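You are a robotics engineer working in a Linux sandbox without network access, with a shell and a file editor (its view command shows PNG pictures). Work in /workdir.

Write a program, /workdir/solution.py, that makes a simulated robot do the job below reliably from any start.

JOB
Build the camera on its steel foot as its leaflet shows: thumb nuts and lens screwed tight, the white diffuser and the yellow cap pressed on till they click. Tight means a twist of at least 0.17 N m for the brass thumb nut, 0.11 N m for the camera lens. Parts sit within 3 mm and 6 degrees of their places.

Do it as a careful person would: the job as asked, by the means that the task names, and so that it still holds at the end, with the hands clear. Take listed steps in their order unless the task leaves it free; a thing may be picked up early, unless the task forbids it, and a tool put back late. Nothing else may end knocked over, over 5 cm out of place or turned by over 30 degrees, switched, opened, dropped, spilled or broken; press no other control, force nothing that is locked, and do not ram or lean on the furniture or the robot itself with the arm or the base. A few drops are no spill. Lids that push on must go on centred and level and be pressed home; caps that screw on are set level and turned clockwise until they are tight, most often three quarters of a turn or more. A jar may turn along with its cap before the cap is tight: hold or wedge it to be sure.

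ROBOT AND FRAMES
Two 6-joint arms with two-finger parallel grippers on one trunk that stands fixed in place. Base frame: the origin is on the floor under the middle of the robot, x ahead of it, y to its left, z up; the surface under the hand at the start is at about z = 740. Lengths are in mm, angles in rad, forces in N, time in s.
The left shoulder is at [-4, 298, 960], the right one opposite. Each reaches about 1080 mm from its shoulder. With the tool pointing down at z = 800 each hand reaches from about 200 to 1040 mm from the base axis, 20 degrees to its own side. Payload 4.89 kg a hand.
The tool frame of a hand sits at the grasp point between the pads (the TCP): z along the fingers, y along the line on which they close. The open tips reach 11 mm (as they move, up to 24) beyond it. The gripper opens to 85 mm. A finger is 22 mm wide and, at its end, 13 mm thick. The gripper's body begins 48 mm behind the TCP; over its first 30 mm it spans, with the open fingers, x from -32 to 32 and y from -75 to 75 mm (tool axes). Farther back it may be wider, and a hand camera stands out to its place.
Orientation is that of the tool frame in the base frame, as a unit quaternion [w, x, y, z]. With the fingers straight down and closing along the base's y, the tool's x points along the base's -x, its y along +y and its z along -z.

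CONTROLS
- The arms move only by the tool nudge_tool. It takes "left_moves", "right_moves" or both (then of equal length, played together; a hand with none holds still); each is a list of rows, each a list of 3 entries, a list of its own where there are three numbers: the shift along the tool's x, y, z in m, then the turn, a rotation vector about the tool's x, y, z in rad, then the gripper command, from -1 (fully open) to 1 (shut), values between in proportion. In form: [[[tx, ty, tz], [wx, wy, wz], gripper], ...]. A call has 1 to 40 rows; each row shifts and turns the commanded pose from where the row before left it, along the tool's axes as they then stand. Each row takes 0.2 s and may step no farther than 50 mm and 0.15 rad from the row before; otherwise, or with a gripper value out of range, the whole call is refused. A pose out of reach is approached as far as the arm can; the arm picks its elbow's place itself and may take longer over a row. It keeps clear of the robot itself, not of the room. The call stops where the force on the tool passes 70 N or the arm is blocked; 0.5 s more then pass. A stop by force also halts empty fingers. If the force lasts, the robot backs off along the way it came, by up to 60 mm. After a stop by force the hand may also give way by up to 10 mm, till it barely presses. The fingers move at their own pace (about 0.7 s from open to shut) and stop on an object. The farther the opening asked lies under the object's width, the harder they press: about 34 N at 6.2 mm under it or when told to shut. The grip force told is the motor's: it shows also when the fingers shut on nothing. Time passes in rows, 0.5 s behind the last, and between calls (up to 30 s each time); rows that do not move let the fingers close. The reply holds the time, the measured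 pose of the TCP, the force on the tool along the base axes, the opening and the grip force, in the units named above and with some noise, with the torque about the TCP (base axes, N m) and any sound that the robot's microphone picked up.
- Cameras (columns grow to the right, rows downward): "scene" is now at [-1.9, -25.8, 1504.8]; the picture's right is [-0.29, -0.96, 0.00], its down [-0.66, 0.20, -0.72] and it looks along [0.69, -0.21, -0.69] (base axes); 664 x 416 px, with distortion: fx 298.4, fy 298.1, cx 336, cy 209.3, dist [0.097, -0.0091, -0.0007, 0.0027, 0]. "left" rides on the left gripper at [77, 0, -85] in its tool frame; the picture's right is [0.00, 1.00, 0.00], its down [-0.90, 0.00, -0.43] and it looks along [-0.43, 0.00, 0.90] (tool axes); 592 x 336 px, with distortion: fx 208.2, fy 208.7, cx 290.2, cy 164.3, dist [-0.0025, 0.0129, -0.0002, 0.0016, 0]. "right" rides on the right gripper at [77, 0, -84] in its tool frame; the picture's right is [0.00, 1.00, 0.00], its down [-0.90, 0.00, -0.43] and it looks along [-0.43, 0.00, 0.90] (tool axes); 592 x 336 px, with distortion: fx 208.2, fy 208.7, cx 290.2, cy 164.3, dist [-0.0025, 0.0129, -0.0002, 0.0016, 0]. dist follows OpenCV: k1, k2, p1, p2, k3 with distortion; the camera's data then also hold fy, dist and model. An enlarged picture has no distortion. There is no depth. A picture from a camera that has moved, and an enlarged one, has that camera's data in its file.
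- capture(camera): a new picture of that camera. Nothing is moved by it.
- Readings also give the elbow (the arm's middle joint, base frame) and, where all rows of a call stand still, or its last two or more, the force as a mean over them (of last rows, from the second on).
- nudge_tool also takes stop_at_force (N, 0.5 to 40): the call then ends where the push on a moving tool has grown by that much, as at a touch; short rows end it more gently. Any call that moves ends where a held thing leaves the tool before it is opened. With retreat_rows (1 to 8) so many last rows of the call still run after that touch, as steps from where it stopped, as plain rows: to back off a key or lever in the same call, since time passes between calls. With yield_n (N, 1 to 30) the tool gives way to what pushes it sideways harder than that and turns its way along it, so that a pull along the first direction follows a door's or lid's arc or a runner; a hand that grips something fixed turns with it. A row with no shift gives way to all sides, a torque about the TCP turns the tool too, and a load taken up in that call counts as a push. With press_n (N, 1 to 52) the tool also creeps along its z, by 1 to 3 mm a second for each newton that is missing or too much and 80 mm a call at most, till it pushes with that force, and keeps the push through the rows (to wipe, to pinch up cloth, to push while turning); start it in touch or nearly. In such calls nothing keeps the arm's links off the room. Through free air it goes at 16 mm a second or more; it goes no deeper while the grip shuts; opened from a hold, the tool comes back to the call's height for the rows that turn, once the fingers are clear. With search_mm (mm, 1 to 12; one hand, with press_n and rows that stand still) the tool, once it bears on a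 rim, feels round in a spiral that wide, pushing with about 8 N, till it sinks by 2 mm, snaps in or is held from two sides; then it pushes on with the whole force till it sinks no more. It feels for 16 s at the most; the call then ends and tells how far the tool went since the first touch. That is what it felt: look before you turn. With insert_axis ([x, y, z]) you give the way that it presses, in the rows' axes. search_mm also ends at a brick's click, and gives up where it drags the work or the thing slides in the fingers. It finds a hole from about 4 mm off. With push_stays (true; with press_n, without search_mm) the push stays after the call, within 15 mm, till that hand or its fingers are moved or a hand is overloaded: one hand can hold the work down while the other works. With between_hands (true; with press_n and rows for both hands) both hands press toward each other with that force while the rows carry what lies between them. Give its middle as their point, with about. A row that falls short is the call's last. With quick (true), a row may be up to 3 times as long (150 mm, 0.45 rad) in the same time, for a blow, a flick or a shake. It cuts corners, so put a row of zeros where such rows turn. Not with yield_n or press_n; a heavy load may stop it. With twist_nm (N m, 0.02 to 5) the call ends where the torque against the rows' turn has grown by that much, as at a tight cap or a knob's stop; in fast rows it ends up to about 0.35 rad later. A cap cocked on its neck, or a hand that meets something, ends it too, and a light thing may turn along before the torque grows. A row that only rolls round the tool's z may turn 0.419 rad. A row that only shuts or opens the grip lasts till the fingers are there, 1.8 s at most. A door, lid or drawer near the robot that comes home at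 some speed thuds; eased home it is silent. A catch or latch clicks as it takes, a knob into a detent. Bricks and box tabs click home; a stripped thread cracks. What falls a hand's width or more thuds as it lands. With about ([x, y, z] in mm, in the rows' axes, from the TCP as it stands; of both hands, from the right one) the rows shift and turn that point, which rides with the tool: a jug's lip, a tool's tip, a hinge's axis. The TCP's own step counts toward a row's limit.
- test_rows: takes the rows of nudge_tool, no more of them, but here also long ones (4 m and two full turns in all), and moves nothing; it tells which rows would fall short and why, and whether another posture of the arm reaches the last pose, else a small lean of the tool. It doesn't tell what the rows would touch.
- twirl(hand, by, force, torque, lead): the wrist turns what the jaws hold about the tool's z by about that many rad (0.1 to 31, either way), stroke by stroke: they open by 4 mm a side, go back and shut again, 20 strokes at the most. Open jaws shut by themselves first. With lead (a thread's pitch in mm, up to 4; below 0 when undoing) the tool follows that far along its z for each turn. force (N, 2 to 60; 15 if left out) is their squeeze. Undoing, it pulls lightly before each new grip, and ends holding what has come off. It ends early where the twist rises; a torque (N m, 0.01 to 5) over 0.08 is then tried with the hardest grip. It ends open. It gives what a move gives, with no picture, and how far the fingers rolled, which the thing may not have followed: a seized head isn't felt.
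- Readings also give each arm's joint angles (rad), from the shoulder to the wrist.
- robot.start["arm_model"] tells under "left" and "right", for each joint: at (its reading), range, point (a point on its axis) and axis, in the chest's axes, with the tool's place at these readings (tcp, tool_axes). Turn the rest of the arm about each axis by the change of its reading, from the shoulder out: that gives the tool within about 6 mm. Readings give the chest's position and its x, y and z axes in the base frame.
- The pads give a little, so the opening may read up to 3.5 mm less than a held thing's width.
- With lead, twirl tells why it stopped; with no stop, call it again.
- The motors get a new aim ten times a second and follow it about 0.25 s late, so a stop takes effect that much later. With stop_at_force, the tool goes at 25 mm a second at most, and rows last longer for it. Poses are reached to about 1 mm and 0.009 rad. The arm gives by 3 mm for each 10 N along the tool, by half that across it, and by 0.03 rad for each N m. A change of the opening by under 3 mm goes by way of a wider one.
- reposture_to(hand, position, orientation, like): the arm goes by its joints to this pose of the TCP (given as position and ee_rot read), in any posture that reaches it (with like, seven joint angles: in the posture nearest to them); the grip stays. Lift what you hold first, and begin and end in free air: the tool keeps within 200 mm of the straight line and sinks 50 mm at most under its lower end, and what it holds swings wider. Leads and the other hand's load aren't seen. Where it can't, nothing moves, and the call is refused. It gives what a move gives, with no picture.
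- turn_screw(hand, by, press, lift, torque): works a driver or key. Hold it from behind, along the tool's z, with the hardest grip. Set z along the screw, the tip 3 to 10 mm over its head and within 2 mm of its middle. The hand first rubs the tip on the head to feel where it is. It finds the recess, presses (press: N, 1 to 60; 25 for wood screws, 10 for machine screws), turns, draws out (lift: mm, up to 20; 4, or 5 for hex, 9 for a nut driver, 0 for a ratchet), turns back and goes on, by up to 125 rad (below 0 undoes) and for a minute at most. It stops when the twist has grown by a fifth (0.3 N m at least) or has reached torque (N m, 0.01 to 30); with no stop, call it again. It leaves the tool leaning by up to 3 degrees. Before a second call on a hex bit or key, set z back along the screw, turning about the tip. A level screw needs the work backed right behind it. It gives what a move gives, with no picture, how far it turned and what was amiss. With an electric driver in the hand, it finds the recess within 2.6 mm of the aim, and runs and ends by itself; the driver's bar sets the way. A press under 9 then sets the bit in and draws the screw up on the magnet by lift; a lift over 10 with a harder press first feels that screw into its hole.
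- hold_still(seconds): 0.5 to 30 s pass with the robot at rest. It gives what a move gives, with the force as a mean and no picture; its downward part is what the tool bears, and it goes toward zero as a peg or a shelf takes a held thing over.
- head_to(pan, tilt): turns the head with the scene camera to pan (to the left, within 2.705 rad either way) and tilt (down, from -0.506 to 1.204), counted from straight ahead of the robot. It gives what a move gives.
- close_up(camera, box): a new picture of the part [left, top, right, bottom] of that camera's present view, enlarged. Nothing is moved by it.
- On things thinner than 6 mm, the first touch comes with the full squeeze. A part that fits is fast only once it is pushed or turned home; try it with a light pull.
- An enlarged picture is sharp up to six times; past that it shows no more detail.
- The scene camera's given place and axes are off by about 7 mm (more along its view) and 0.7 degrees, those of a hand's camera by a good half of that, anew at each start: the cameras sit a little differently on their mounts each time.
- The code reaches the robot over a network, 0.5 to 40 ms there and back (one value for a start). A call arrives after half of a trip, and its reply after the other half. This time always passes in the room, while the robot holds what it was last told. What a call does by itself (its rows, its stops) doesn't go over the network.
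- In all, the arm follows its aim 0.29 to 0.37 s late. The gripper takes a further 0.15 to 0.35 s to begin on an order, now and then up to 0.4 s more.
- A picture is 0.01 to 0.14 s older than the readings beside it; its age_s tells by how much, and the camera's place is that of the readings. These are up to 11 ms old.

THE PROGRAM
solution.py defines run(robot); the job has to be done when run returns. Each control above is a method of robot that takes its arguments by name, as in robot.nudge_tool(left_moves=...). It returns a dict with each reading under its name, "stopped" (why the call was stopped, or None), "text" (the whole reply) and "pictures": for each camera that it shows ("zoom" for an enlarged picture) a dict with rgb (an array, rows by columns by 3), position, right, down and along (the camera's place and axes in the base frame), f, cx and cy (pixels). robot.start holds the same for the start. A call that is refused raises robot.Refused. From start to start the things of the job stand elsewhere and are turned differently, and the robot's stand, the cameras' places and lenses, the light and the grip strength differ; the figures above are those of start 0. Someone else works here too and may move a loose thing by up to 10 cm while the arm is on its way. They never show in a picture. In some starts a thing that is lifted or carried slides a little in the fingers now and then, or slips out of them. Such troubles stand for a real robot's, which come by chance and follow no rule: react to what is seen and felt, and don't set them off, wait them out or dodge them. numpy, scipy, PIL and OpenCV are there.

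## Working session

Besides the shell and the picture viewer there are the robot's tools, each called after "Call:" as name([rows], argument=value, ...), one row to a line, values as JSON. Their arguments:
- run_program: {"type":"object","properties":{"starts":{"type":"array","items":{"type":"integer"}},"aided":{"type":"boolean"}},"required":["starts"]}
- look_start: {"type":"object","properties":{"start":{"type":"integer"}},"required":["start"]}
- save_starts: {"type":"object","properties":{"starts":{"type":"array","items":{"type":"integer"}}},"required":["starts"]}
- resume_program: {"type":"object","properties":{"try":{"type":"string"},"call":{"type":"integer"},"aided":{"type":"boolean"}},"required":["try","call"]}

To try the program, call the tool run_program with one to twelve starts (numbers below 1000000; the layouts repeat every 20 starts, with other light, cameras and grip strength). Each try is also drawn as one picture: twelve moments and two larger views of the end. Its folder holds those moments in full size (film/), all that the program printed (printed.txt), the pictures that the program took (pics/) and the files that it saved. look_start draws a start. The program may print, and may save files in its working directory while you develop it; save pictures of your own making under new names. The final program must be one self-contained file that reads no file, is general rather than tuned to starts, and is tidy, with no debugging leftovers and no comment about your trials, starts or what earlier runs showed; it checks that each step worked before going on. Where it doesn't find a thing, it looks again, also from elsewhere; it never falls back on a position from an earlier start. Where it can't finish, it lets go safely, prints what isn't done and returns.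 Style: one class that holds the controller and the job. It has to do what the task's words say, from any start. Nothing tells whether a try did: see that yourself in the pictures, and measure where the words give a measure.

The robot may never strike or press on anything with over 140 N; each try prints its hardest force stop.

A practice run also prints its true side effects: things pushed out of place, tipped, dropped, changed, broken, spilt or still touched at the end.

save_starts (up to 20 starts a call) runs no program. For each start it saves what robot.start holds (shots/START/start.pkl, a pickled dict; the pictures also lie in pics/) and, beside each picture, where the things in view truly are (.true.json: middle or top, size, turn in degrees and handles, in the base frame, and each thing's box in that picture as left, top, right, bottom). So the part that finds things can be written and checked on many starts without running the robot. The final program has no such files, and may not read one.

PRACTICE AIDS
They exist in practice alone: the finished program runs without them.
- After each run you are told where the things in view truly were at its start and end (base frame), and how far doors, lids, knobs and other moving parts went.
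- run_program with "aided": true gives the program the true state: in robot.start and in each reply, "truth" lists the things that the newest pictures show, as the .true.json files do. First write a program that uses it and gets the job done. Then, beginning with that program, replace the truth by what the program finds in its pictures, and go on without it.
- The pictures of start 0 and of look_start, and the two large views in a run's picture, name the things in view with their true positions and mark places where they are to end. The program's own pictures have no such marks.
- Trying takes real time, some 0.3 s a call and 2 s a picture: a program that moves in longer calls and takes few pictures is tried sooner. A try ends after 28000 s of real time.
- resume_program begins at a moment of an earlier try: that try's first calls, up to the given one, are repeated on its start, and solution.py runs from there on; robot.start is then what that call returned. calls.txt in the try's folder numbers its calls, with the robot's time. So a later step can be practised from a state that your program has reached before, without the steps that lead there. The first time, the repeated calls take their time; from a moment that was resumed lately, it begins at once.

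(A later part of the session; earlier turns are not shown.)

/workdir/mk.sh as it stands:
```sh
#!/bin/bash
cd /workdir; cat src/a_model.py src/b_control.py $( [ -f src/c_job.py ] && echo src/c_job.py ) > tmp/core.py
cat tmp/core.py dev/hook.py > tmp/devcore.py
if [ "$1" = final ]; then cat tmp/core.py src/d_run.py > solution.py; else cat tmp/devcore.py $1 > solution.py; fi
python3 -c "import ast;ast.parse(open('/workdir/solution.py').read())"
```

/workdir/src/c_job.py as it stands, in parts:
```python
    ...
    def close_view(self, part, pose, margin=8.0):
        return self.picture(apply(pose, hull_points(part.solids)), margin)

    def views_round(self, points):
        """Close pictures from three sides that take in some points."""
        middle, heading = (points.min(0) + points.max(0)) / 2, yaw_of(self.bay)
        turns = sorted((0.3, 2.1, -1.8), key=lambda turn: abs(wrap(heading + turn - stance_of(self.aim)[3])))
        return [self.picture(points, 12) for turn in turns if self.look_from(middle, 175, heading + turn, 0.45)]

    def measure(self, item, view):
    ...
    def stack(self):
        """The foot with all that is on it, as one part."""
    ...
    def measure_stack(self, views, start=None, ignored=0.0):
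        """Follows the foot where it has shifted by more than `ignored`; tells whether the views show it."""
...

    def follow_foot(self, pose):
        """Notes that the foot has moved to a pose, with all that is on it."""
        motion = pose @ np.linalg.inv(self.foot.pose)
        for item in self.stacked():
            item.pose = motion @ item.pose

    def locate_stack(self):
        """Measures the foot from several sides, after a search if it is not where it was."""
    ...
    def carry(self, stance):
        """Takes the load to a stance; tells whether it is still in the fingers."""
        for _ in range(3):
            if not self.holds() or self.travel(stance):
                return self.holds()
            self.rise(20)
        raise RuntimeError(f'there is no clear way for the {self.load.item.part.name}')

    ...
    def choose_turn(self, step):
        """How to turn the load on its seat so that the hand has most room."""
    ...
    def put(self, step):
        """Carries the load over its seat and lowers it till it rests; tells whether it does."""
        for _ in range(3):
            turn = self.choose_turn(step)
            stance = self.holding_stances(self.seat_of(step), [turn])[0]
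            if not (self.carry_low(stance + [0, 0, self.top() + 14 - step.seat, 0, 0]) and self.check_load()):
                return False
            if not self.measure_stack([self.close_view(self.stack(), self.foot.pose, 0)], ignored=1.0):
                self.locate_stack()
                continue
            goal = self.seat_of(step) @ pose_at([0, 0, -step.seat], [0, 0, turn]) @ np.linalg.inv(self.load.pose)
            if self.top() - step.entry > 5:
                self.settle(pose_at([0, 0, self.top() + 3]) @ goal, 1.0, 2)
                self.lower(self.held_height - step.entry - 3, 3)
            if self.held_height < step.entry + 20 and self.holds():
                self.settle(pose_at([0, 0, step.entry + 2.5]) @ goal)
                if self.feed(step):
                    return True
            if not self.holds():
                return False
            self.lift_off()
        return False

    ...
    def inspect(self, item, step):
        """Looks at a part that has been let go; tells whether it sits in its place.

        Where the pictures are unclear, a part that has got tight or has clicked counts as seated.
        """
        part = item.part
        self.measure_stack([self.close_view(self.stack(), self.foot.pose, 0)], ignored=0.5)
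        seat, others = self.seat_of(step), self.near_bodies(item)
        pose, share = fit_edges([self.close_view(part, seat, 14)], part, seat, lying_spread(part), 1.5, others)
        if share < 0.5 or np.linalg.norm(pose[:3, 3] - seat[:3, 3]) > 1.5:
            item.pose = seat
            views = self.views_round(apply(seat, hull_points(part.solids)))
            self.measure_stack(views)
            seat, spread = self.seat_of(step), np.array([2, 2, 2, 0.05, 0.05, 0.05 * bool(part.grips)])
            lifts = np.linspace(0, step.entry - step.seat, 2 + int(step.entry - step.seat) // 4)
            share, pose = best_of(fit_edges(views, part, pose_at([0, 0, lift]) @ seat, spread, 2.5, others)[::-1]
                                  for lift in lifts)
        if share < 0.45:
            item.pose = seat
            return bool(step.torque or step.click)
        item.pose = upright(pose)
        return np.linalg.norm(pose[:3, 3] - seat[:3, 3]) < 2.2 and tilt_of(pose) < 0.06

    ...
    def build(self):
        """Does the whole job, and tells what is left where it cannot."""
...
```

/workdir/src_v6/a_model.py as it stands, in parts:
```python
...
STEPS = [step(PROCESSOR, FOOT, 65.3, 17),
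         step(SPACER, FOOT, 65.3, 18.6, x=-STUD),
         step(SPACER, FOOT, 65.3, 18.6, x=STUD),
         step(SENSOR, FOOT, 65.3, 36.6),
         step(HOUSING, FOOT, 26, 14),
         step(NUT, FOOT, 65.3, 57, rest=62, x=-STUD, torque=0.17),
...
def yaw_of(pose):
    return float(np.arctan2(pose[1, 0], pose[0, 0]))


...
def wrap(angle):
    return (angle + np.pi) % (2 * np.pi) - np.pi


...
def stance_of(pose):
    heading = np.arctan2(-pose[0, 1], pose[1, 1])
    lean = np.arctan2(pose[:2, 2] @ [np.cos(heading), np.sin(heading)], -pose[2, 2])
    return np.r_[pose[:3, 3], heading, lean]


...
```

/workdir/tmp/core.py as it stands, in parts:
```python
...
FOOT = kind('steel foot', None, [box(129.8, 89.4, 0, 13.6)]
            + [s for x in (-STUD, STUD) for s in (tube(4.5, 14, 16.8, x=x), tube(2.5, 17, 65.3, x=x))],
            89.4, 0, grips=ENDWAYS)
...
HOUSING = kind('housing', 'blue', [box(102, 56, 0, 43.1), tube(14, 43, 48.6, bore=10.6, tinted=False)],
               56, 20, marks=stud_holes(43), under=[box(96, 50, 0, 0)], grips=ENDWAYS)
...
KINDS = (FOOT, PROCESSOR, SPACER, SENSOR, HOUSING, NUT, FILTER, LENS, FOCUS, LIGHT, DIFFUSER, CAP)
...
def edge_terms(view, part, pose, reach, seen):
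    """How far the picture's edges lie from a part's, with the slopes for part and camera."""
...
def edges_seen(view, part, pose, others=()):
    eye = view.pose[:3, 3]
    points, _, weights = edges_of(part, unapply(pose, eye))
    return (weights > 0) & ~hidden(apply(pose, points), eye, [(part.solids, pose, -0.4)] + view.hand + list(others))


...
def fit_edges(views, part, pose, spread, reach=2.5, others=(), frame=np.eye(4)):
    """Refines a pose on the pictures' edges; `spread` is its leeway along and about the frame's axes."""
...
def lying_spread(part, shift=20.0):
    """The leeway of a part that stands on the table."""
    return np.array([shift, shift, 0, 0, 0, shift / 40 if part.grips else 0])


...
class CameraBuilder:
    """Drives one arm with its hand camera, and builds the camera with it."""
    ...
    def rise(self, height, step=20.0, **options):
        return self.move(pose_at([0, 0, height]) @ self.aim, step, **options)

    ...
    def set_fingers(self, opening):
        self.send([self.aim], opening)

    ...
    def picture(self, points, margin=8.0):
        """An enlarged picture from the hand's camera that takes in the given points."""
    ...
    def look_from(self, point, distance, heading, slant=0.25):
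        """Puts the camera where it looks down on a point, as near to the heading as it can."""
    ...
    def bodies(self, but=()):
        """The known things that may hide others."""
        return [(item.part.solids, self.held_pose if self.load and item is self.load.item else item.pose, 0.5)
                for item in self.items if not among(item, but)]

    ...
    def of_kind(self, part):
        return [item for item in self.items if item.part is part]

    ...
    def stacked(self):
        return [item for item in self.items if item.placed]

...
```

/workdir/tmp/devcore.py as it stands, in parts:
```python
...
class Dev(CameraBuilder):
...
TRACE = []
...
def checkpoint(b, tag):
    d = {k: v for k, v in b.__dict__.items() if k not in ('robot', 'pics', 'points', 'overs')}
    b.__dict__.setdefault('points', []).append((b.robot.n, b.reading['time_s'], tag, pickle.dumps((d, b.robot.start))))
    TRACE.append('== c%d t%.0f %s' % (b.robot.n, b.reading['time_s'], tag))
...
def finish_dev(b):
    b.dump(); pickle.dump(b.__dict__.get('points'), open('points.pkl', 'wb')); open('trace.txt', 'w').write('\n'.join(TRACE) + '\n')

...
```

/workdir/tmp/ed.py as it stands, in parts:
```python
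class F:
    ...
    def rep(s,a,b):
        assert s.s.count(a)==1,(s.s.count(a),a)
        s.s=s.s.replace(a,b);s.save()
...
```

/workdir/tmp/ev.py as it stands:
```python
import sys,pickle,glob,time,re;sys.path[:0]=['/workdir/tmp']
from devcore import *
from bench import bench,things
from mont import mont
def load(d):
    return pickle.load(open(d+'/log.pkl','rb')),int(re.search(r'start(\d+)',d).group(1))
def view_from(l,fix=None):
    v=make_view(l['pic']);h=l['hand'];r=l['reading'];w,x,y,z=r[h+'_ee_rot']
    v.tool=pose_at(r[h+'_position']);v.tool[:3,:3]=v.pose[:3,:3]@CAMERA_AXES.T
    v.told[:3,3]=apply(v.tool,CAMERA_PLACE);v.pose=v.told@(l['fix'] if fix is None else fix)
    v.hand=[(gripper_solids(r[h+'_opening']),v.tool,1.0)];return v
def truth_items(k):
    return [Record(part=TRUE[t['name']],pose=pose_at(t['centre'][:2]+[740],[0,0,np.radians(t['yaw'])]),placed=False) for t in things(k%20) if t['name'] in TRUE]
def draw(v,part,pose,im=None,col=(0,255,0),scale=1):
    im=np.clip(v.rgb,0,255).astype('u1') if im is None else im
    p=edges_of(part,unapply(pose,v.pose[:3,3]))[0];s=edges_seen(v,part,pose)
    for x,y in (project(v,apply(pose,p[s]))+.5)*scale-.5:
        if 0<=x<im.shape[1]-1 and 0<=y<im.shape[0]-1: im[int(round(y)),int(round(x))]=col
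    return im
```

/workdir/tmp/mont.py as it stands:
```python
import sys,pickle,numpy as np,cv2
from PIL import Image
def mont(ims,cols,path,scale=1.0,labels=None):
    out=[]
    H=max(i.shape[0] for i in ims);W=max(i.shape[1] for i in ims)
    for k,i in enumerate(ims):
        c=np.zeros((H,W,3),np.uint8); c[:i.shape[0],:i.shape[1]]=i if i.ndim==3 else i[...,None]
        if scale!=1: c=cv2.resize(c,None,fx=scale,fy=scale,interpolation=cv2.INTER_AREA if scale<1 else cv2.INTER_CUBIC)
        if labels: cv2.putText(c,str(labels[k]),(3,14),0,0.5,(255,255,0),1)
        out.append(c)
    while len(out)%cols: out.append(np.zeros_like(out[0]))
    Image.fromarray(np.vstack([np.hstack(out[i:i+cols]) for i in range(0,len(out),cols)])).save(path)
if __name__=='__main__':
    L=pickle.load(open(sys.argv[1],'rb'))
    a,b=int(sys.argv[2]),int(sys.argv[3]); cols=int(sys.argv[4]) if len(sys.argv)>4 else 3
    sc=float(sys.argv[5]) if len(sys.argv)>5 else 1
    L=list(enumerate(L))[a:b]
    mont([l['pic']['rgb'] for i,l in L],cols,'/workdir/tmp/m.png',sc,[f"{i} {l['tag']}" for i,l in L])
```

```bash
cd /workdir; cat tmp/ov.py; cat dev/r_inj2.py; python3 - <<'E'
import sys,pickle,numpy as np
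sys.path.insert(0,'tmp')
import importlib.util
src=open('tmp/devcore.py').read()
import types
m=types.ModuleType('solution'); sys.modules['solution']=m; exec(src,m.__dict__)
L=pickle.load(open('runs/032_start41/log.pkl','rb'))
for i,p in enumerate(L):
    if i>=55: print(i,p['tag'],p['reading'][p['hand']+'_position'], None if not p['load'] else p['load'][1][:3,3].round(1))
E
sed -n 215,280p runs/032_start41/calls.txt | cut -c1-200
```

```text
"""overlay: run a b [cols]"""
from ev import *
d=sorted(glob.glob('/workdir/runs/*'+sys.argv[1]+'*'))[-1];L,k=load(d);ims=[];lab=[]
idx=[int(a) for a in sys.argv[2].split(',')] if ':' not in sys.argv[2] else range(*map(int,sys.argv[2].split(':')))
for i in idx:
    if i>=len(L): break
    l=L[i];v=view_from(l);im=np.clip(v.rgb*min(1.8,120/np.median(v.rgb)),0,255).astype('u1')
    if len(sys.argv)<=5:
      for ki,pose,placed in (L[i+1] if i+1<len(L) and not l['load'] else l)['items']:
        if (not l['load'] or ki!=l['load'][0] or placed) and in_picture(v,project(v,pose[:3,3]),-200): draw(v,KINDS[ki],pose,im)
      if l['load']: draw(v,KINDS[l['load'][0]],v.tool@l['load'][1],im,(255,0,255))
    ims.append(im);lab.append(f"{i} {l['tag']}")
mont(ims,int(sys.argv[3]) if len(sys.argv)>3 else 3,'/workdir/tmp/m.png',float(sys.argv[4]) if len(sys.argv)>4 else 1,lab)
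"""practice only: lets parts fall over the camera, and has the light ring caught by its collar"""
PLAN = {}
def slip(b):
    b.set_fingers(b.load.width + 12); b.send([b.aim] * 3); b.set_fingers(0)
    TRACE.append('c%d INJECT gap %.1f TRUE %s' % (b.robot.n, b.gap, b.load.item.part.name))
_do, _low, _feed = Dev.do, Dev.carry_low, Dev.feed
def do(self, step):
    self.index = [i for i, s in enumerate(STEPS) if s is step][0]
    checkpoint(self, self.index)
    if PLAN.get(self.index) == 'drag':
        self.step = step; self.drag_out(self.loose(step.part)[0])
    return _do(self, step)
def carry_low(self, stance):
    if PLAN.get(self.index) == 'collar':
        del PLAN[self.index]; self.set_fingers(70); self.rise(12.5); self.set_fingers(0); self.rise(3)
        TRACE.append('c%d INJECT collar gap %.1f' % (self.robot.n, self.gap)); return _low(self, stance)
    if PLAN.get(self.index) == 'rise':
        del PLAN[self.index]; self.rise(self.rng.uniform(15, 70)); slip(self); return self.holds()
    r = _low(self, stance)
    if r and PLAN.get(self.index) in ('hover', 'beside'):
        off = 4 if PLAN.pop(self.index) == 'hover' else 25; self.move(pose_at([*self.rng.uniform(-off, off, 2), 0]) @ self.aim); slip(self); return self.holds()
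    return r
def feed(self, step):
    if PLAN.get(self.index) == 'low':
        del PLAN[self.index]; self.lower(5, 0.7); slip(self)
    return self.holds() and _feed(self, step)
Dev.do, Dev.carry_low, Dev.feed = do, carry_low, feed
trace('catches', True); trace('drag_out', True); trace('fell_into_place')
def run(robot):
    b = Dev(robot); b.rng = np.random.default_rng(int(robot.start['pictures']['left']['rgb'].sum()) % 99991)
    for i in b.rng.choice([0, 1, 2, 3, 4, 5, 6, 7, 9, 10, 11, 12], 5, replace=False): PLAN[int(i)] = str(b.rng.choice(['hover', 'hover', 'low', 'beside', 'beside', 'drag']))
    if b.rng.random() < 2 and not KEEP(robot):
        PLAN.clear()
        for i in b.rng.choice(13, 5, replace=False): PLAN[int(i)] = str(b.rng.choice(['rise', 'rise', 'rise', 'hover']))
    if b.rng.random() < .0: PLAN[10] = 'collar'
    print(' '.join('%d:%s' % p for p in sorted(PLAN.items())))
    try: b.build()
    except Exception: print(traceback.format_exc()[-500:]); TRACE.append(traceback.format_exc())
    finish_dev(b)
def KEEP(robot): return any(abs(t['centre'][0] - 745) + abs(t['centre'][1] + 271) < 2 for t in robot.start['truth'] if t['name'] == 'camera foot')
55 c209 take [729.7, -333.7, 838.8] None
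56 c210 close_view [729.7, -333.7, 838.8] None
57 c218 close_view [780.4, -156.7, 859.1] [-0.2 -0.  39.8]
58 c219 close_view [780.4, -156.7, 859.1] [ 2.  -0.2 54. ]
59 c221 views_round [772.5, -168.7, 877.5] [ 2.  -0.2 54. ]
60 c223 views_round [791.7, -147.8, 877.5] [ 2.  -0.2 54. ]
61 c225 views_round [767.2, -163.8, 877.4] [ 2.  -0.2 54. ]
62 c227 search_views [784.2, -153.0, 937.6] [ 2.  -0.2 54. ]
63 c229 search_views [777.2, -151.6, 936.4] [ 2.  -0.2 54. ]
64 c231 scan [616.0, -281.9, 945.6] [ 2.  -0.2 54. ]
65 c233 scan [771.8, -437.0, 945.3] [ 2.  -0.2 54. ]
66 c235 scan [905.5, -301.3, 944.1] [ 2.  -0.2 54. ]
67 c237 scan [951.0, -185.8, 930.3] [ 2.  -0.2 54. ]
68 c239 scan [851.6, 4.0, 942.7] [ 2.  -0.2 54. ]
69 c241 views_round [770.9, -170.3, 875.9] [ 2.  -0.2 54. ]
70 c243 views_round [791.8, -148.8, 875.7] [ 2.  -0.2 54. ]
71 c245 views_round [767.3, -163.8, 875.6] [ 2.  -0.2 54. ]
72 c247 views_round [772.5, -169.8, 876.1] [ 2.  -0.2 54. ]
73 c249 views_round [767.6, -163.9, 877.0] [ 2.  -0.2 54. ]
74 c251 views_round [791.6, -148.0, 876.8] [ 2.  -0.2 54. ]
75 c253 views_round [794.2, -145.6, 876.3] [ 2.  -0.2 54. ]
76 c255 views_round [769.7, -161.6, 877.0] [ 2.  -0.2 54. ]
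77 c257 views_round [775.6, -166.7, 877.4] [ 2.  -0.2 54. ]
78 c259 scan [750.8, -155.0, 945.8] [ 2.  -0.2 54. ]
79 c261 scan [612.8, -278.2, 946.0] [ 2.  -0.2 54. ]
80 c264 scan [769.8, -438.8, 945.8] [ 2.  -0.2 54. ]
81 c266 scan [904.4, -305.3, 944.6] [ 2.  -0.2 54. ]
82 c268 scan [975.0, -240.3, 929.1] [ 2.  -0.2 54. ]
83 c270 scan [842.0, -25.5, 943.7] [ 2.  -0.2 54. ]
84 c272 scan [754.1, -153.8, 945.3] [ 2.  -0.2 54. ]
215 409.1 s nudge_tool
216 412.0 s nudge_tool
217 415.6 s nudge_tool
218 415.6 s close_up
219 418.2 s close_up
220 423.0 s nudge_tool
221 423.1 s close_up
222 431.5 s nudge_tool
223 431.5 s close_up
224 438.9 s nudge_tool
225 438.9 s close_up
226 457.0 s nudge_tool
227 457.0 s close_up
228 465.2 s nudge_tool
229 465.3 s close_up
230 477.9 s nudge_tool
231 477.9 s close_up
232 484.5 s nudge_tool
233 484.5 s close_up
234 492.7 s nudge_tool
235 492.7 s close_up
236 499.2 s nudge_tool
237 499.3 s close_up
238 508.9 s nudge_tool
239 508.9 s close_up
240 515.1 s nudge_tool
241 515.1 s close_up
242 523.5 s nudge_tool
243 523.5 s close_up
244 530.8 s nudge_tool
245 530.9 s close_up
246 545.3 s nudge_tool
247 545.3 s close_up
248 547.2 s nudge_tool
249 547.3 s close_up
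250 554.6 s nudge_tool
251 554.6 s close_up
252 569.2 s nudge_tool
253 569.2 s close_up
254 576.5 s nudge_tool
255 576.6 s close_up
256 578.5 s nudge_tool
257 578.5 s close_up
258 596.8 s nudge_tool
259 596.8 s close_up
260 603.5 s nudge_tool
261 603.6 s close_up
262 615.7 s nudge_tool
263 618.7 s nudge_tool
264 618.7 s close_up
265 626.3 s nudge_tool
266 626.3 s close_up
267 633.8 s nudge_tool
268 633.8 s close_up
269 642.7 s nudge_tool
270 642.8 s close_up
271 649.0 s nudge_tool
272 649.1 s close_up
273 655.3 s nudge_tool
274 659.3 s nudge_tool
275 660.6 s nudge_tool
276 662.6 s nudge_tool
277 663.9 s nudge_tool
278 668.9 s nudge_tool
```

```bash
cd /workdir/tmp; export OMP_NUM_THREADS=1 OPENBLAS_NUM_THREADS=1; python3 ov.py 032_start41 57,58,59,60,61,68 3 0.9; cat ev.py; grep -n "^def \|^class " ../src/a_model.py | sed -n 38,70p
```

```text
import sys,pickle,glob,time,re;sys.path[:0]=['/workdir/tmp']
from devcore import *
from bench import bench,things
from mont import mont
def load(d):
    return pickle.load(open(d+'/log.pkl','rb')),int(re.search(r'start(\d+)',d).group(1))
def view_from(l,fix=None):
    v=make_view(l['pic']);h=l['hand'];r=l['reading'];w,x,y,z=r[h+'_ee_rot']
    v.tool=pose_at(r[h+'_position']);v.tool[:3,:3]=v.pose[:3,:3]@CAMERA_AXES.T
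    v.told[:3,3]=apply(v.tool,CAMERA_PLACE);v.pose=v.told@(l['fix'] if fix is None else fix)
    v.hand=[(gripper_solids(r[h+'_opening']),v.tool,1.0)];return v
def truth_items(k):
    return [Record(part=TRUE[t['name']],pose=pose_at(t['centre'][:2]+[740],[0,0,np.radians(t['yaw'])]),placed=False) for t in things(k%20) if t['name'] in TRUE]
def draw(v,part,pose,im=None,col=(0,255,0),scale=1):
    im=np.clip(v.rgb,0,255).astype('u1') if im is None else im
    p=edges_of(part,unapply(pose,v.pose[:3,3]))[0];s=edges_seen(v,part,pose)
    for x,y in (project(v,apply(pose,p[s]))+.5)*scale-.5:
        if 0<=x<im.shape[1]-1 and 0<=y<im.shape[0]-1: im[int(round(y)),int(round(x))]=col
    return im
403:def behind_balls(points, eye, centres, radii):
411:def make_view(picture):
432:def project(view, points):
437:def ray_through(view, pixel):
441:def on_level(view, pixel, z):
447:def sample(image, pixels):
451:def in_picture(view, pixels, border=3):
455:def ramp(values, low, high):
459:def disc(radius):
463:def pixels_per_mm(view):
468:def tint_map(view, tint):
492:def table_brightness(view, brightness, grey):
502:def paint(canvas, pixels, value):
508:def stencil(view, part, pose, corner, scale, shape):
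531:def slide_stencil(view, tint, known, part, pose, reach):
555:def edge_terms(view, part, pose, reach, seen):
587:def edges_seen(view, part, pose, others=()):
593:def trust(terms, reach):
599:def borne_out(terms):
604:def support(terms):
609:def fit_edges(views, part, pose, spread, reach=2.5, others=(), frame=np.eye(4)):
629:def snap(view, part, pose, reach, others=()):
650:def lying_spread(part, shift=20.0):
655:def level_grid(frame, us, vs, z):
660:def from_above(view, image, grid):
666:def find_tape(views):
697:def front_edge(views, frame):
711:def in_bay(bay, point, margin=0.0):
716:def hand_mask(view):
725:def colour_maps(view, part, bay, items=()):
741:def blobs(view, tint, known, part):
753:def colour_patches(view, part, bay):
763:def search_part(view, part, bay):
```

View /workdir/tmp/m.png

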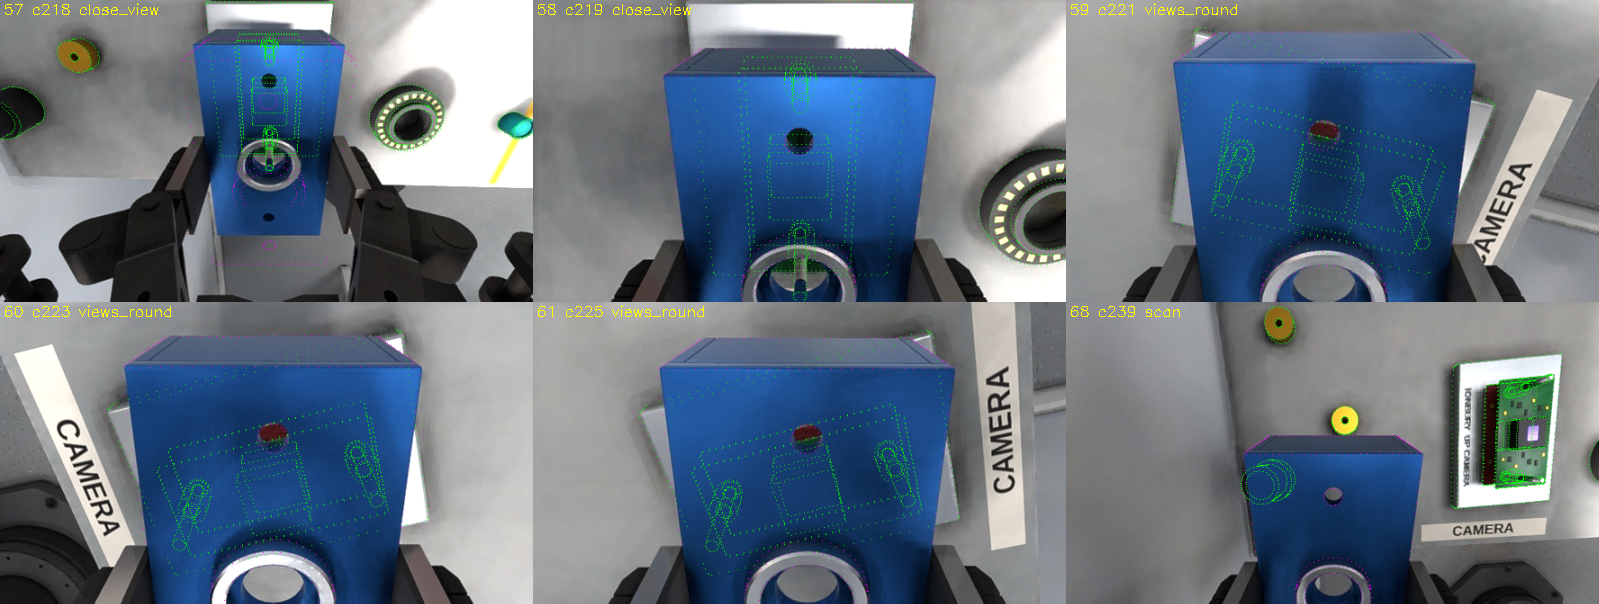

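```bash
cd /workdir; cp -r src src_v7; cat tmp/ed.py; python3 - <<'E'
import sys; sys.path.insert(0,'/workdir/tmp')
from ed import F
f=F('c_job.py')
f.rep('''        """Close pictures from three sides that take in some points."""
        middle, heading = (points.min(0) + points.max(0)) / 2, yaw_of(self.bay)
        turns = sorted((0.3, 2.1, -1.8), key=lambda turn: abs(wrap(heading + turn - stance_of(self.aim)[3])))
        return [self.picture(points, 12) for turn in turns if self.look_from(middle, 175, heading + turn, 0.45)]
''','''        """Close pictures from three sides that take in some points, past the load if there is one."""
        middle, heading, slant = (points.min(0) + points.max(0)) / 2, yaw_of(self.bay), 0.0 if self.load else 0.45
        turns = sorted((0.3, 2.1, -1.8), key=lambda turn: abs(wrap(heading + turn - stance_of(self.aim)[3])))
        return [self.picture(points, 12) for turn in turns if self.look_from(middle, 175, heading + turn, slant)]
''')
f.rep('''        for _ in range(3):
            turn = self.choose_turn(step)
''','''        located = False
        for _ in range(3):
            turn = self.choose_turn(step)
''')
f.rep('''            if not self.measure_stack([self.close_view(self.stack(), self.foot.pose, 0)], ignored=1.0):
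                self.locate_stack()
                continue
''','''            if not (self.measure_stack([self.close_view(self.stack(), self.foot.pose, 0)], ignored=1.0) or located):
                self.locate_stack()
                located = True
                continue
''')
E
cat > dev/r_slide.py <<'E'
"""practice only: has parts held higher up than the program takes them to be"""
_low = Dev.carry_low
SINK = {'housing': 14, 'lens': 12, 'processor board': 6, 'sensor board': 5, 'spacer': 7, 'light ring': 7, 'colour filter': 4}
def carry_low(self, stance):
    sink = SINK.pop(self.load.item.part.name, 0)
    if sink:
        self.set_fingers(self.load.width + 9); self.rise(sink); self.set_fingers(0)
        TRACE.append('c%d INJECT sink gap %.1f' % (self.robot.n, self.gap))
    return _low(self, stance)
Dev.carry_low = carry_low
_do = Dev.do
def do(self, step):
    checkpoint(self, [i for i, s in enumerate(STEPS) if s is step][0]); return _do(self, step)
Dev.do = do
def run(robot):
    b = Dev(robot)
    try: b.build()
    except Exception: print(traceback.format_exc()[-500:]); TRACE.append(traceback.format_exc())
    finish_dev(b)
E
git diff --stat 2>/dev/null; diff src_v7/c_job.py src/c_job.py; ./mk.sh dev/r_slide.py; sed -n 555,650p src/a_model.py
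```

```text
class F:
    def __init__(s,p): s.p='/workdir/src/'+p;s.s=open(s.p).read()
    def rep(s,a,b):
        assert s.s.count(a)==1,(s.s.count(a),a)
        s.s=s.s.replace(a,b);s.save()
    def cut(s,a,b,new):
        assert s.s.count(a)==1,(s.s.count(a),a)
        i=s.s.index(a);j=s.s.index(b,i+1) if b else len(s.s);s.s=s.s[:i]+new+s.s[j:];s.save()
    def save(s): open(s.p,'w').write(s.s)
115,116c115,116
<         """Close pictures from three sides that take in some points."""
<         middle, heading = (points.min(0) + points.max(0)) / 2, yaw_of(self.bay)
---
>         """Close pictures from three sides that take in some points, past the load if there is one."""
>         middle, heading, slant = (points.min(0) + points.max(0)) / 2, yaw_of(self.bay), 0.0 if self.load else 0.45
118c118
<         return [self.picture(points, 12) for turn in turns if self.look_from(middle, 175, heading + turn, 0.45)]
---
>         return [self.picture(points, 12) for turn in turns if self.look_from(middle, 175, heading + turn, slant)]
646a647
>         located = False
652c653
<             if not self.measure_stack([self.close_view(self.stack(), self.foot.pose, 0)], ignored=1.0):
---
>             if not (self.measure_stack([self.close_view(self.stack(), self.foot.pose, 0)], ignored=1.0) or located):
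653a655
>                 located = True
def edge_terms(view, part, pose, reach, seen):
    """How far the picture's edges lie from a part's, with the slopes for part and camera."""
    points, directions, weights = edges_of(part, unapply(pose, view.pose[:3, 3]))
    world = apply(pose, points)
    pixels = project(view, world)
    keep = seen & in_picture(view, pixels)
    if not keep.any():
        return None
    points, world, pixels, weights = points[keep], world[keep], pixels[keep], weights[keep]
    along = project(view, world + 0.1 * directions[keep] @ pose[:3, :3].T) - pixels
    along /= np.linalg.norm(along, axis=1, keepdims=True) + 1e-9
    across = along[:, ::-1] * [-1, 1]
    local = unapply(view.pose, world)
    per_pixel = local[:, 2] / view.f
    span = max(1.5, reach / per_pixel.mean())
    offsets = np.arange(-np.ceil(span) - 2, np.ceil(span) + 2.1, 0.5)
    lines = pixels[:, None] + offsets[:, None] * across[:, None]
    profiles = sum(sample(view.tones, lines + k * along[:, None]) for k in (-2, -1, 0, 1, 2)) / 5
    steep = np.linalg.norm(gaussian_filter1d(profiles, 1.5, axis=1, order=1), axis=2)
    peaks = (steep[:, 1:-1] >= steep[:, :-2]) & (steep[:, 1:-1] >= steep[:, 2:])
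    worth = peaks * np.sqrt(steep[:, 1:-1]) * np.exp(-0.7 * (offsets[1:-1] / span) ** 2)
    best, row = worth.argmax(1) + 1, np.arange(len(points))
    before, peak, after = (steep[row, best + k] for k in (-1, 0, 1))
    found = offsets[best] + 0.25 * np.clip(
        (before - after) / np.minimum(before - 2 * peak + after, -1e-6), -1, 1)
    pull = np.c_[across, -(across * local[:, :2]).sum(1) / local[:, 2]]
    own = pull @ view.pose[:3, :3].T @ pose[:3, :3]
    return Record(off=found * per_pixel, weight=weights, grain=per_pixel.mean(),
                  clear=ramp(peak, 0.025, 0.1) * (worth.max(1) > 0),
                  part=np.c_[own, np.cross(points, own)], camera=-np.c_[pull, np.cross(local, pull)])


def edges_seen(view, part, pose, others=()):
    eye = view.pose[:3, 3]
    points, _, weights = edges_of(part, unapply(pose, eye))
    return (weights > 0) & ~hidden(apply(pose, points), eye, [(part.solids, pose, -0.4)] + view.hand + list(others))


def trust(terms, reach):
    """Weights that let stray edges count for little."""
    scale = max(0.3 * reach, 0.4 * terms.grain)
    return terms.weight * terms.clear / (1 + (terms.off / scale) ** 2) / (0.25 + terms.grain ** 2)


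def borne_out(terms):
    """How much of a part's visible edges the picture shows."""
    return float((terms.weight * terms.clear) @ (abs(terms.off) < 0.3 + 0.6 * terms.grain))


def support(terms):
    """The share of a part's visible edges that the picture shows."""
    return borne_out(terms) / max(terms.weight.sum(), 15)


def fit_edges(views, part, pose, spread, reach=2.5, others=(), frame=np.eye(4)):
    """Refines a pose on the pictures' edges; `spread` is its leeway along and about the frame's axes."""
    axes = np.kron(np.eye(2), pose[:3, :3].T @ frame[:3, :3])
    stiffness = axes / np.maximum(spread, 1e-4) ** 2 @ axes.T
    moved, seen, all_terms = np.zeros(6), None, []
    for index, near in enumerate(np.geomspace(reach, min(reach, 0.6), 8)):
        if index in (0, 4):
            seen = [edges_seen(view, part, pose, others) for view in views]
        all_terms = [edge_terms(view, part, pose, near, s) for view, s in zip(views, seen)]
        all_terms = [terms for terms in all_terms if terms]
        matrix, vector = stiffness, -stiffness @ moved
        for terms in all_terms:
            weighted = terms.part.T * trust(terms, near)
            matrix, vector = matrix + weighted @ terms.part, vector + weighted @ terms.off
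        step = np.linalg.solve(matrix, vector)
        moved += step
        pose = pose @ pose_at(step[:3], step[3:])
    return pose, float(np.mean([support(terms) for terms in all_terms] or [0]))


def snap(view, part, pose, reach, others=()):
    """Shifts a part across its axis to where its edges meet the most of the picture's."""
    points, directions, weights = edges_of(part, unapply(pose, view.pose[:3, 3]))
    seen = edges_seen(view, part, pose, others)
    if not seen.any():
        return pose
    points, directions, weights = points[seen], directions[seen], weights[seen]
    along = project(view, apply(pose, points + 0.1 * directions)) - project(view, apply(pose, points))
    along /= np.linalg.norm(along, axis=1, keepdims=True) + 1e-9
    steps = np.linspace(-reach, reach, 25)
    shifts = np.stack(np.meshgrid(steps, steps, [0]), -1).reshape(-1, 1, 3)
    pixels = project(view, apply(pose, points + shifts))
    grain = reach / 12 * view.f / np.linalg.norm(pose[:3, 3] - view.pose[:3, 3])
    tones = cv2.GaussianBlur(view.tones, (0, 0), max(0.6, 0.5 * grain))
    dx, dy = (sample(cv2.Sobel(tones, cv2.CV_32F, *order) / 8, pixels) for order in ((1, 0), (0, 1)))
    cos, sin = along[:, :1], along[:, 1:]
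    steep = np.linalg.norm(dy * cos - dx * sin, axis=2) - 1.5 * np.linalg.norm(dx * cos + dy * sin, axis=2)
    worth = np.sqrt(np.clip(steep, 0, 0.8)) @ weights * (1 - 0.08 * (shifts ** 2).sum((1, 2)) / reach ** 2)
    return pose @ pose_at(shifts[worth.argmax(), 0])


def lying_spread(part, shift=20.0):
```

```bash
cd /workdir/tmp; export OMP_NUM_THREADS=1 OPENBLAS_NUM_THREADS=1; cat > t_st.py <<'E'
from ev import *
import types
sys.modules['solution']=sys.modules['devcore']
def one(l):
    v=view_from(l)
    b=CameraBuilder.__new__(CameraBuilder)
    b.items=[Record(part=KINDS[k],pose=p,placed=pl,moved=False) for k,p,pl in l['items']]
    b.foot=b.of_kind(FOOT)[0]; b.hand=l['hand']; b.reading=l['reading']
    it=[i for i in b.items if i.part is KINDS[l['load'][0]] and not i.placed][0]
    b.load=Record(item=it,pose=l['load'][1])
    st=b.stack(); oth=b.bodies(b.stacked())
    t=edge_terms(v,st,b.foot.pose,0.6,edges_seen(v,st,b.foot.pose,oth))
    return fit_edges([v],st,b.foot.pose,lying_spread(FOOT),2.5,oth)[1], None if t is None else t.weight.sum()
for d in sorted(glob.glob('/workdir/runs/030*'))+['/workdir/runs/032_start41']:
    L,k=load(d); out=[]
    for i,l in enumerate(L):
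        if l['load'] and KINDS[l['load'][0]] is HOUSING and i>0 and L[i-1]['load'] and 'close_view' in l['tag'] and i<70:
            out.append((i,*one(l)))
    print(d[-9:], [(i,round(s,2),w) for i,s,w in out])
E
python3 t_st.py
```

```text
_start138 [(45, 0.96, np.float64(67.89999999999999))]
_start139 [(44, 0.93, np.float64(43.699999999999996))]
_start140 [(54, 0.97, np.float64(94.9))]
_start141 [(45, 1.0, np.float64(41.5))]
_start142 [(47, 0.98, np.float64(75.19999999999999))]
_start143 [(44, 1.0, np.float64(74.9))]
_start144 [(58, 0.95, np.float64(73.9))]
_start145 [(54, 1.0, np.float64(74.9))]
_start146 [(51, 0.91, np.float64(73.59999999999998))]
_start147 [(43, 0.8, np.float64(103.5))]
_start148 [(42, 0.97, np.float64(42.699999999999996))]
_start149 [(45, 0.93, np.float64(103.6))]
2_start41 [(58, 0.53, np.float64(9.0))]
```

```bash
cd /workdir; python3 - <<'E'
import sys; sys.path.insert(0,'/workdir/tmp')
from ed import F
f=F('c_job.py')
f.rep('''            if not (self.measure_stack([self.close_view(self.stack(), self.foot.pose, 0)], ignored=1.0) or located):
''','''            if not (self.check_stack(1.0) or located):
''')
f.rep('''        self.measure_stack([self.close_view(self.stack(), self.foot.pose, 0)], ignored=0.5)
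''','''        self.check_stack(0.5)
''')
f.rep('''    def follow_foot(self, pose):
''','''    def check_stack(self, ignored):
        """Measures the foot on one picture from where the hand is; tells whether that shows it."""
        return self.measure_stack([self.close_view(self.stack(), self.foot.pose, 4)], ignored=ignored)

    def follow_foot(self, pose):
''')
E
./mk.sh dev/r_slide.py
```

```text
(no output)
```

Call:
run_program(starts=[41,47,53])

```text
start 41: the program ran to its end; ended at 1280 s after 533 calls; force stops 0; side effects: none; picture: runs/033_start41/film.png
truly, at the start (base frame, mm): camera foot middle [780.0, -156.0, 773.0], turned 137.0 degrees; processor board middle [941.0, -178.0, 748.0], turned -48.0 degrees; brass spacer middle [803.0, -80.0, 749.0], turned -88.0 degrees; brass spacer middle [732.0, -442.0, 749.0], turned -44.0 degrees; sensor board middle [858.0, -241.0, 747.0], turned -131.0 degrees; camera housing middle [724.0, -331.0, 764.0], turned 91.0 degrees; colour filter middle [603.0, -291.0, 747.0], turned 180.0 degrees; focus ring middle [1023.0, -281.0, 746.0], turned -106.0 degrees; light ring middle [676.0, -223.0, 750.0], turned 66.0 degrees; brass thumb nut middle [901.0, -67.0, 747.0], turned 160.0 degrees; brass thumb nut middle [995.0, -87.0, 747.0], turned 22.0 degrees; camera lens middle [916.0, 19.0, 772.0], turned -8.0 degrees; diffuser ring middle [813.0, -429.0, 744.0], turned 96.0 degrees; dust cap middle [928.0, -357.0, 746.0], turned -162.0 degrees; blue lead middle [529.0, -404.0, 743.0]; red lead middle [472.0, -460.0, 743.0]
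truly, at the end (base frame, mm): camera foot middle [779.0, -156.0, 773.0], turned 137.0 degrees; processor board middle [779.0, -155.0, 765.0], turned -43.0 degrees; brass spacer middle [752.0, -130.0, 768.0], turned -33.0 degrees; brass spacer middle [806.0, -181.0, 768.0], turned -41.0 degrees; sensor board middle [779.0, -155.0, 784.0], turned -43.0 degrees; camera housing middle [779.0, -155.0, 778.0], turned 137.0 degrees; colour filter middle [779.0, -155.0, 804.0], turned 155.0 degrees; focus ring middle [779.0, -155.0, 827.0], turned -119.0 degrees; light ring middle [779.0, -155.0, 843.0], turned 64.0 degrees; brass thumb nut middle [752.0, -130.0, 804.0], turned 127.0 degrees; brass thumb nut middle [806.0, -181.0, 804.0], turned -54.0 degrees; camera lens middle [779.0, -155.0, 830.0], turned 5.0 degrees; diffuser ring middle [779.0, -155.0, 852.0], turned 94.0 degrees; dust cap middle [779.0, -155.0, 863.0], turned -166.0 degrees; blue plug middle [610.0, -461.0, 746.0], turned -135.0 degrees; blue lead middle [529.0, -404.0, 743.0]
The processor board slipped out of the fingers.
The camera is built.

start 47: the program ran to its end; ended at 1173 s after 510 calls; force stops 0; side effects: none; picture: runs/033_start47/film.png
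truly, at the start (base frame, mm): camera foot middle [750.0, -237.0, 773.0], turned 43.0 degrees; processor board middle [967.0, -281.0, 748.0], turned 20.0 degrees; brass spacer middle [721.0, -434.0, 749.0], turned 37.0 degrees; brass spacer middle [854.0, -292.0, 749.0], turned 78.0 degrees; sensor board middle [939.0, -187.0, 747.0], turned -137.0 degrees; camera housing middle [851.0, -412.0, 764.0], turned -27.0 degrees; colour filter middle [804.0, -74.0, 747.0], turned -179.0 degrees; focus ring middle [906.0, -9.0, 746.0], turned 53.0 degrees; light ring middle [681.0, -376.0, 750.0], turned -70.0 degrees; brass thumb nut middle [1072.0, -196.0, 747.0], turned -60.0 degrees; brass thumb nut middle [857.0, -146.0, 747.0], turned -41.0 degrees; camera lens middle [743.0, -105.0, 772.0], turned 159.0 degrees; diffuser ring middle [659.0, -167.0, 744.0], turned -175.0 degrees; dust cap middle [925.0, -110.0, 746.0], turned 124.0 degrees; blue plug middle [586.0, -486.0, 746.0], turned -135.0 degrees; blue lead middle [529.0, -404.0, 743.0]
truly, at the end (base frame, mm): camera foot middle [749.0, -236.0, 773.0], turned 38.0 degrees; processor board middle [750.0, -236.0, 765.0], turned 38.0 degrees; brass spacer middle [778.0, -214.0, 768.0], turned 34.0 degrees; brass spacer middle [721.0, -259.0, 768.0], turned 75.0 degrees; sensor board middle [749.0, -236.0, 784.0], turned -142.0 degrees; camera housing middle [749.0, -236.0, 778.0], turned 39.0 degrees; colour filter middle [749.0, -236.0, 804.0], turned -151.0 degrees; focus ring middle [749.0, -236.0, 827.0], turned 52.0 degrees; light ring middle [750.0, -236.0, 843.0], turned -73.0 degrees; brass thumb nut middle [778.0, -214.0, 804.0], turned -88.0 degrees; brass thumb nut middle [720.0, -259.0, 804.0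], turned -72.0 degrees; camera lens middle [749.0, -236.0, 830.0], turned 166.0 degrees; diffuser ring middle [750.0, -236.0, 852.0], turned -177.0 degrees; dust cap middle [749.0, -236.0, 863.0], turned 123.0 degrees; blue plug middle [611.0, -461.0, 746.0], turned -135.0 degrees; blue lead middle [529.0, -404.0, 743.0]
The camera is built.

start 53: the program ran to its end; ended at 1306 s after 541 calls; force stops 0; side effects: none; picture: runs/033_start53/film.png
truly, at the start (base frame, mm): camera foot middle [586.0, 392.0, 773.0], turned -87.0 degrees; processor board middle [683.0, 593.0, 748.0], turned 3.0 degrees; brass spacer middle [667.0, 535.0, 749.0], turned -100.0 degrees; brass spacer middle [821.0, 312.0, 749.0], turned 141.0 degrees; sensor board middle [720.0, 339.0, 747.0], turned -59.0 degrees; camera housing middle [723.0, 169.0, 764.0], turned -87.0 degrees; colour filter middle [622.0, 163.0, 747.0], turned -86.0 degrees; focus ring middle [881.0, 564.0, 746.0], turned 177.0 degrees; light ring middle [793.0, 543.0, 750.0], turned -84.0 degrees; brass thumb nut middle [506.0, 512.0, 747.0], turned -35.0 degrees; brass thumb nut middle [719.0, 507.0, 747.0], turned 162.0 degrees; camera lens middle [618.0, 514.0, 772.0], turned -3.0 degrees; diffuser ring middle [841.0, 417.0, 744.0], turned -45.0 degrees; dust cap middle [611.0, 284.0, 746.0], turned 116.0 degrees; blue lead middle [610.0, 38.0, 743.0]; red lead middle [609.0, -42.0, 743.0]
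truly, at the end (base frame, mm): camera foot middle [585.0, 392.0, 773.0], turned -89.0 degrees; processor board middle [585.0, 392.0, 765.0], turned -90.0 degrees; brass spacer middle [585.0, 355.0, 768.0], turned -134.0 degrees; brass spacer middle [584.0, 430.0, 768.0], turned 137.0 degrees; sensor board middle [584.0, 392.0, 784.0], turned -89.0 degrees; camera housing middle [585.0, 392.0, 778.0], turned 90.0 degrees; colour filter middle [584.0, 392.0, 804.0], turned -85.0 degrees; focus ring middle [585.0, 391.0, 827.0], turned -133.0 degrees; light ring middle [585.0, 392.0, 843.0], turned -83.0 degrees; brass thumb nut middle [585.0, 429.0, 804.0], turned -52.0 degrees; brass thumb nut middle [585.0, 355.0, 804.0], turned 148.0 degrees; camera lens middle [585.0, 392.0, 830.0], turned -47.0 degrees; diffuser ring middle [585.0, 392.0, 852.0], turned -44.0 degrees; dust cap middle [585.0, 392.0, 863.0], turned 117.0 degrees; blue lead middle [610.0, 38.0, 743.0]; blue plug middle [708.0, 55.0, 746.0], turned -90.0 degrees
The camera is built.
```

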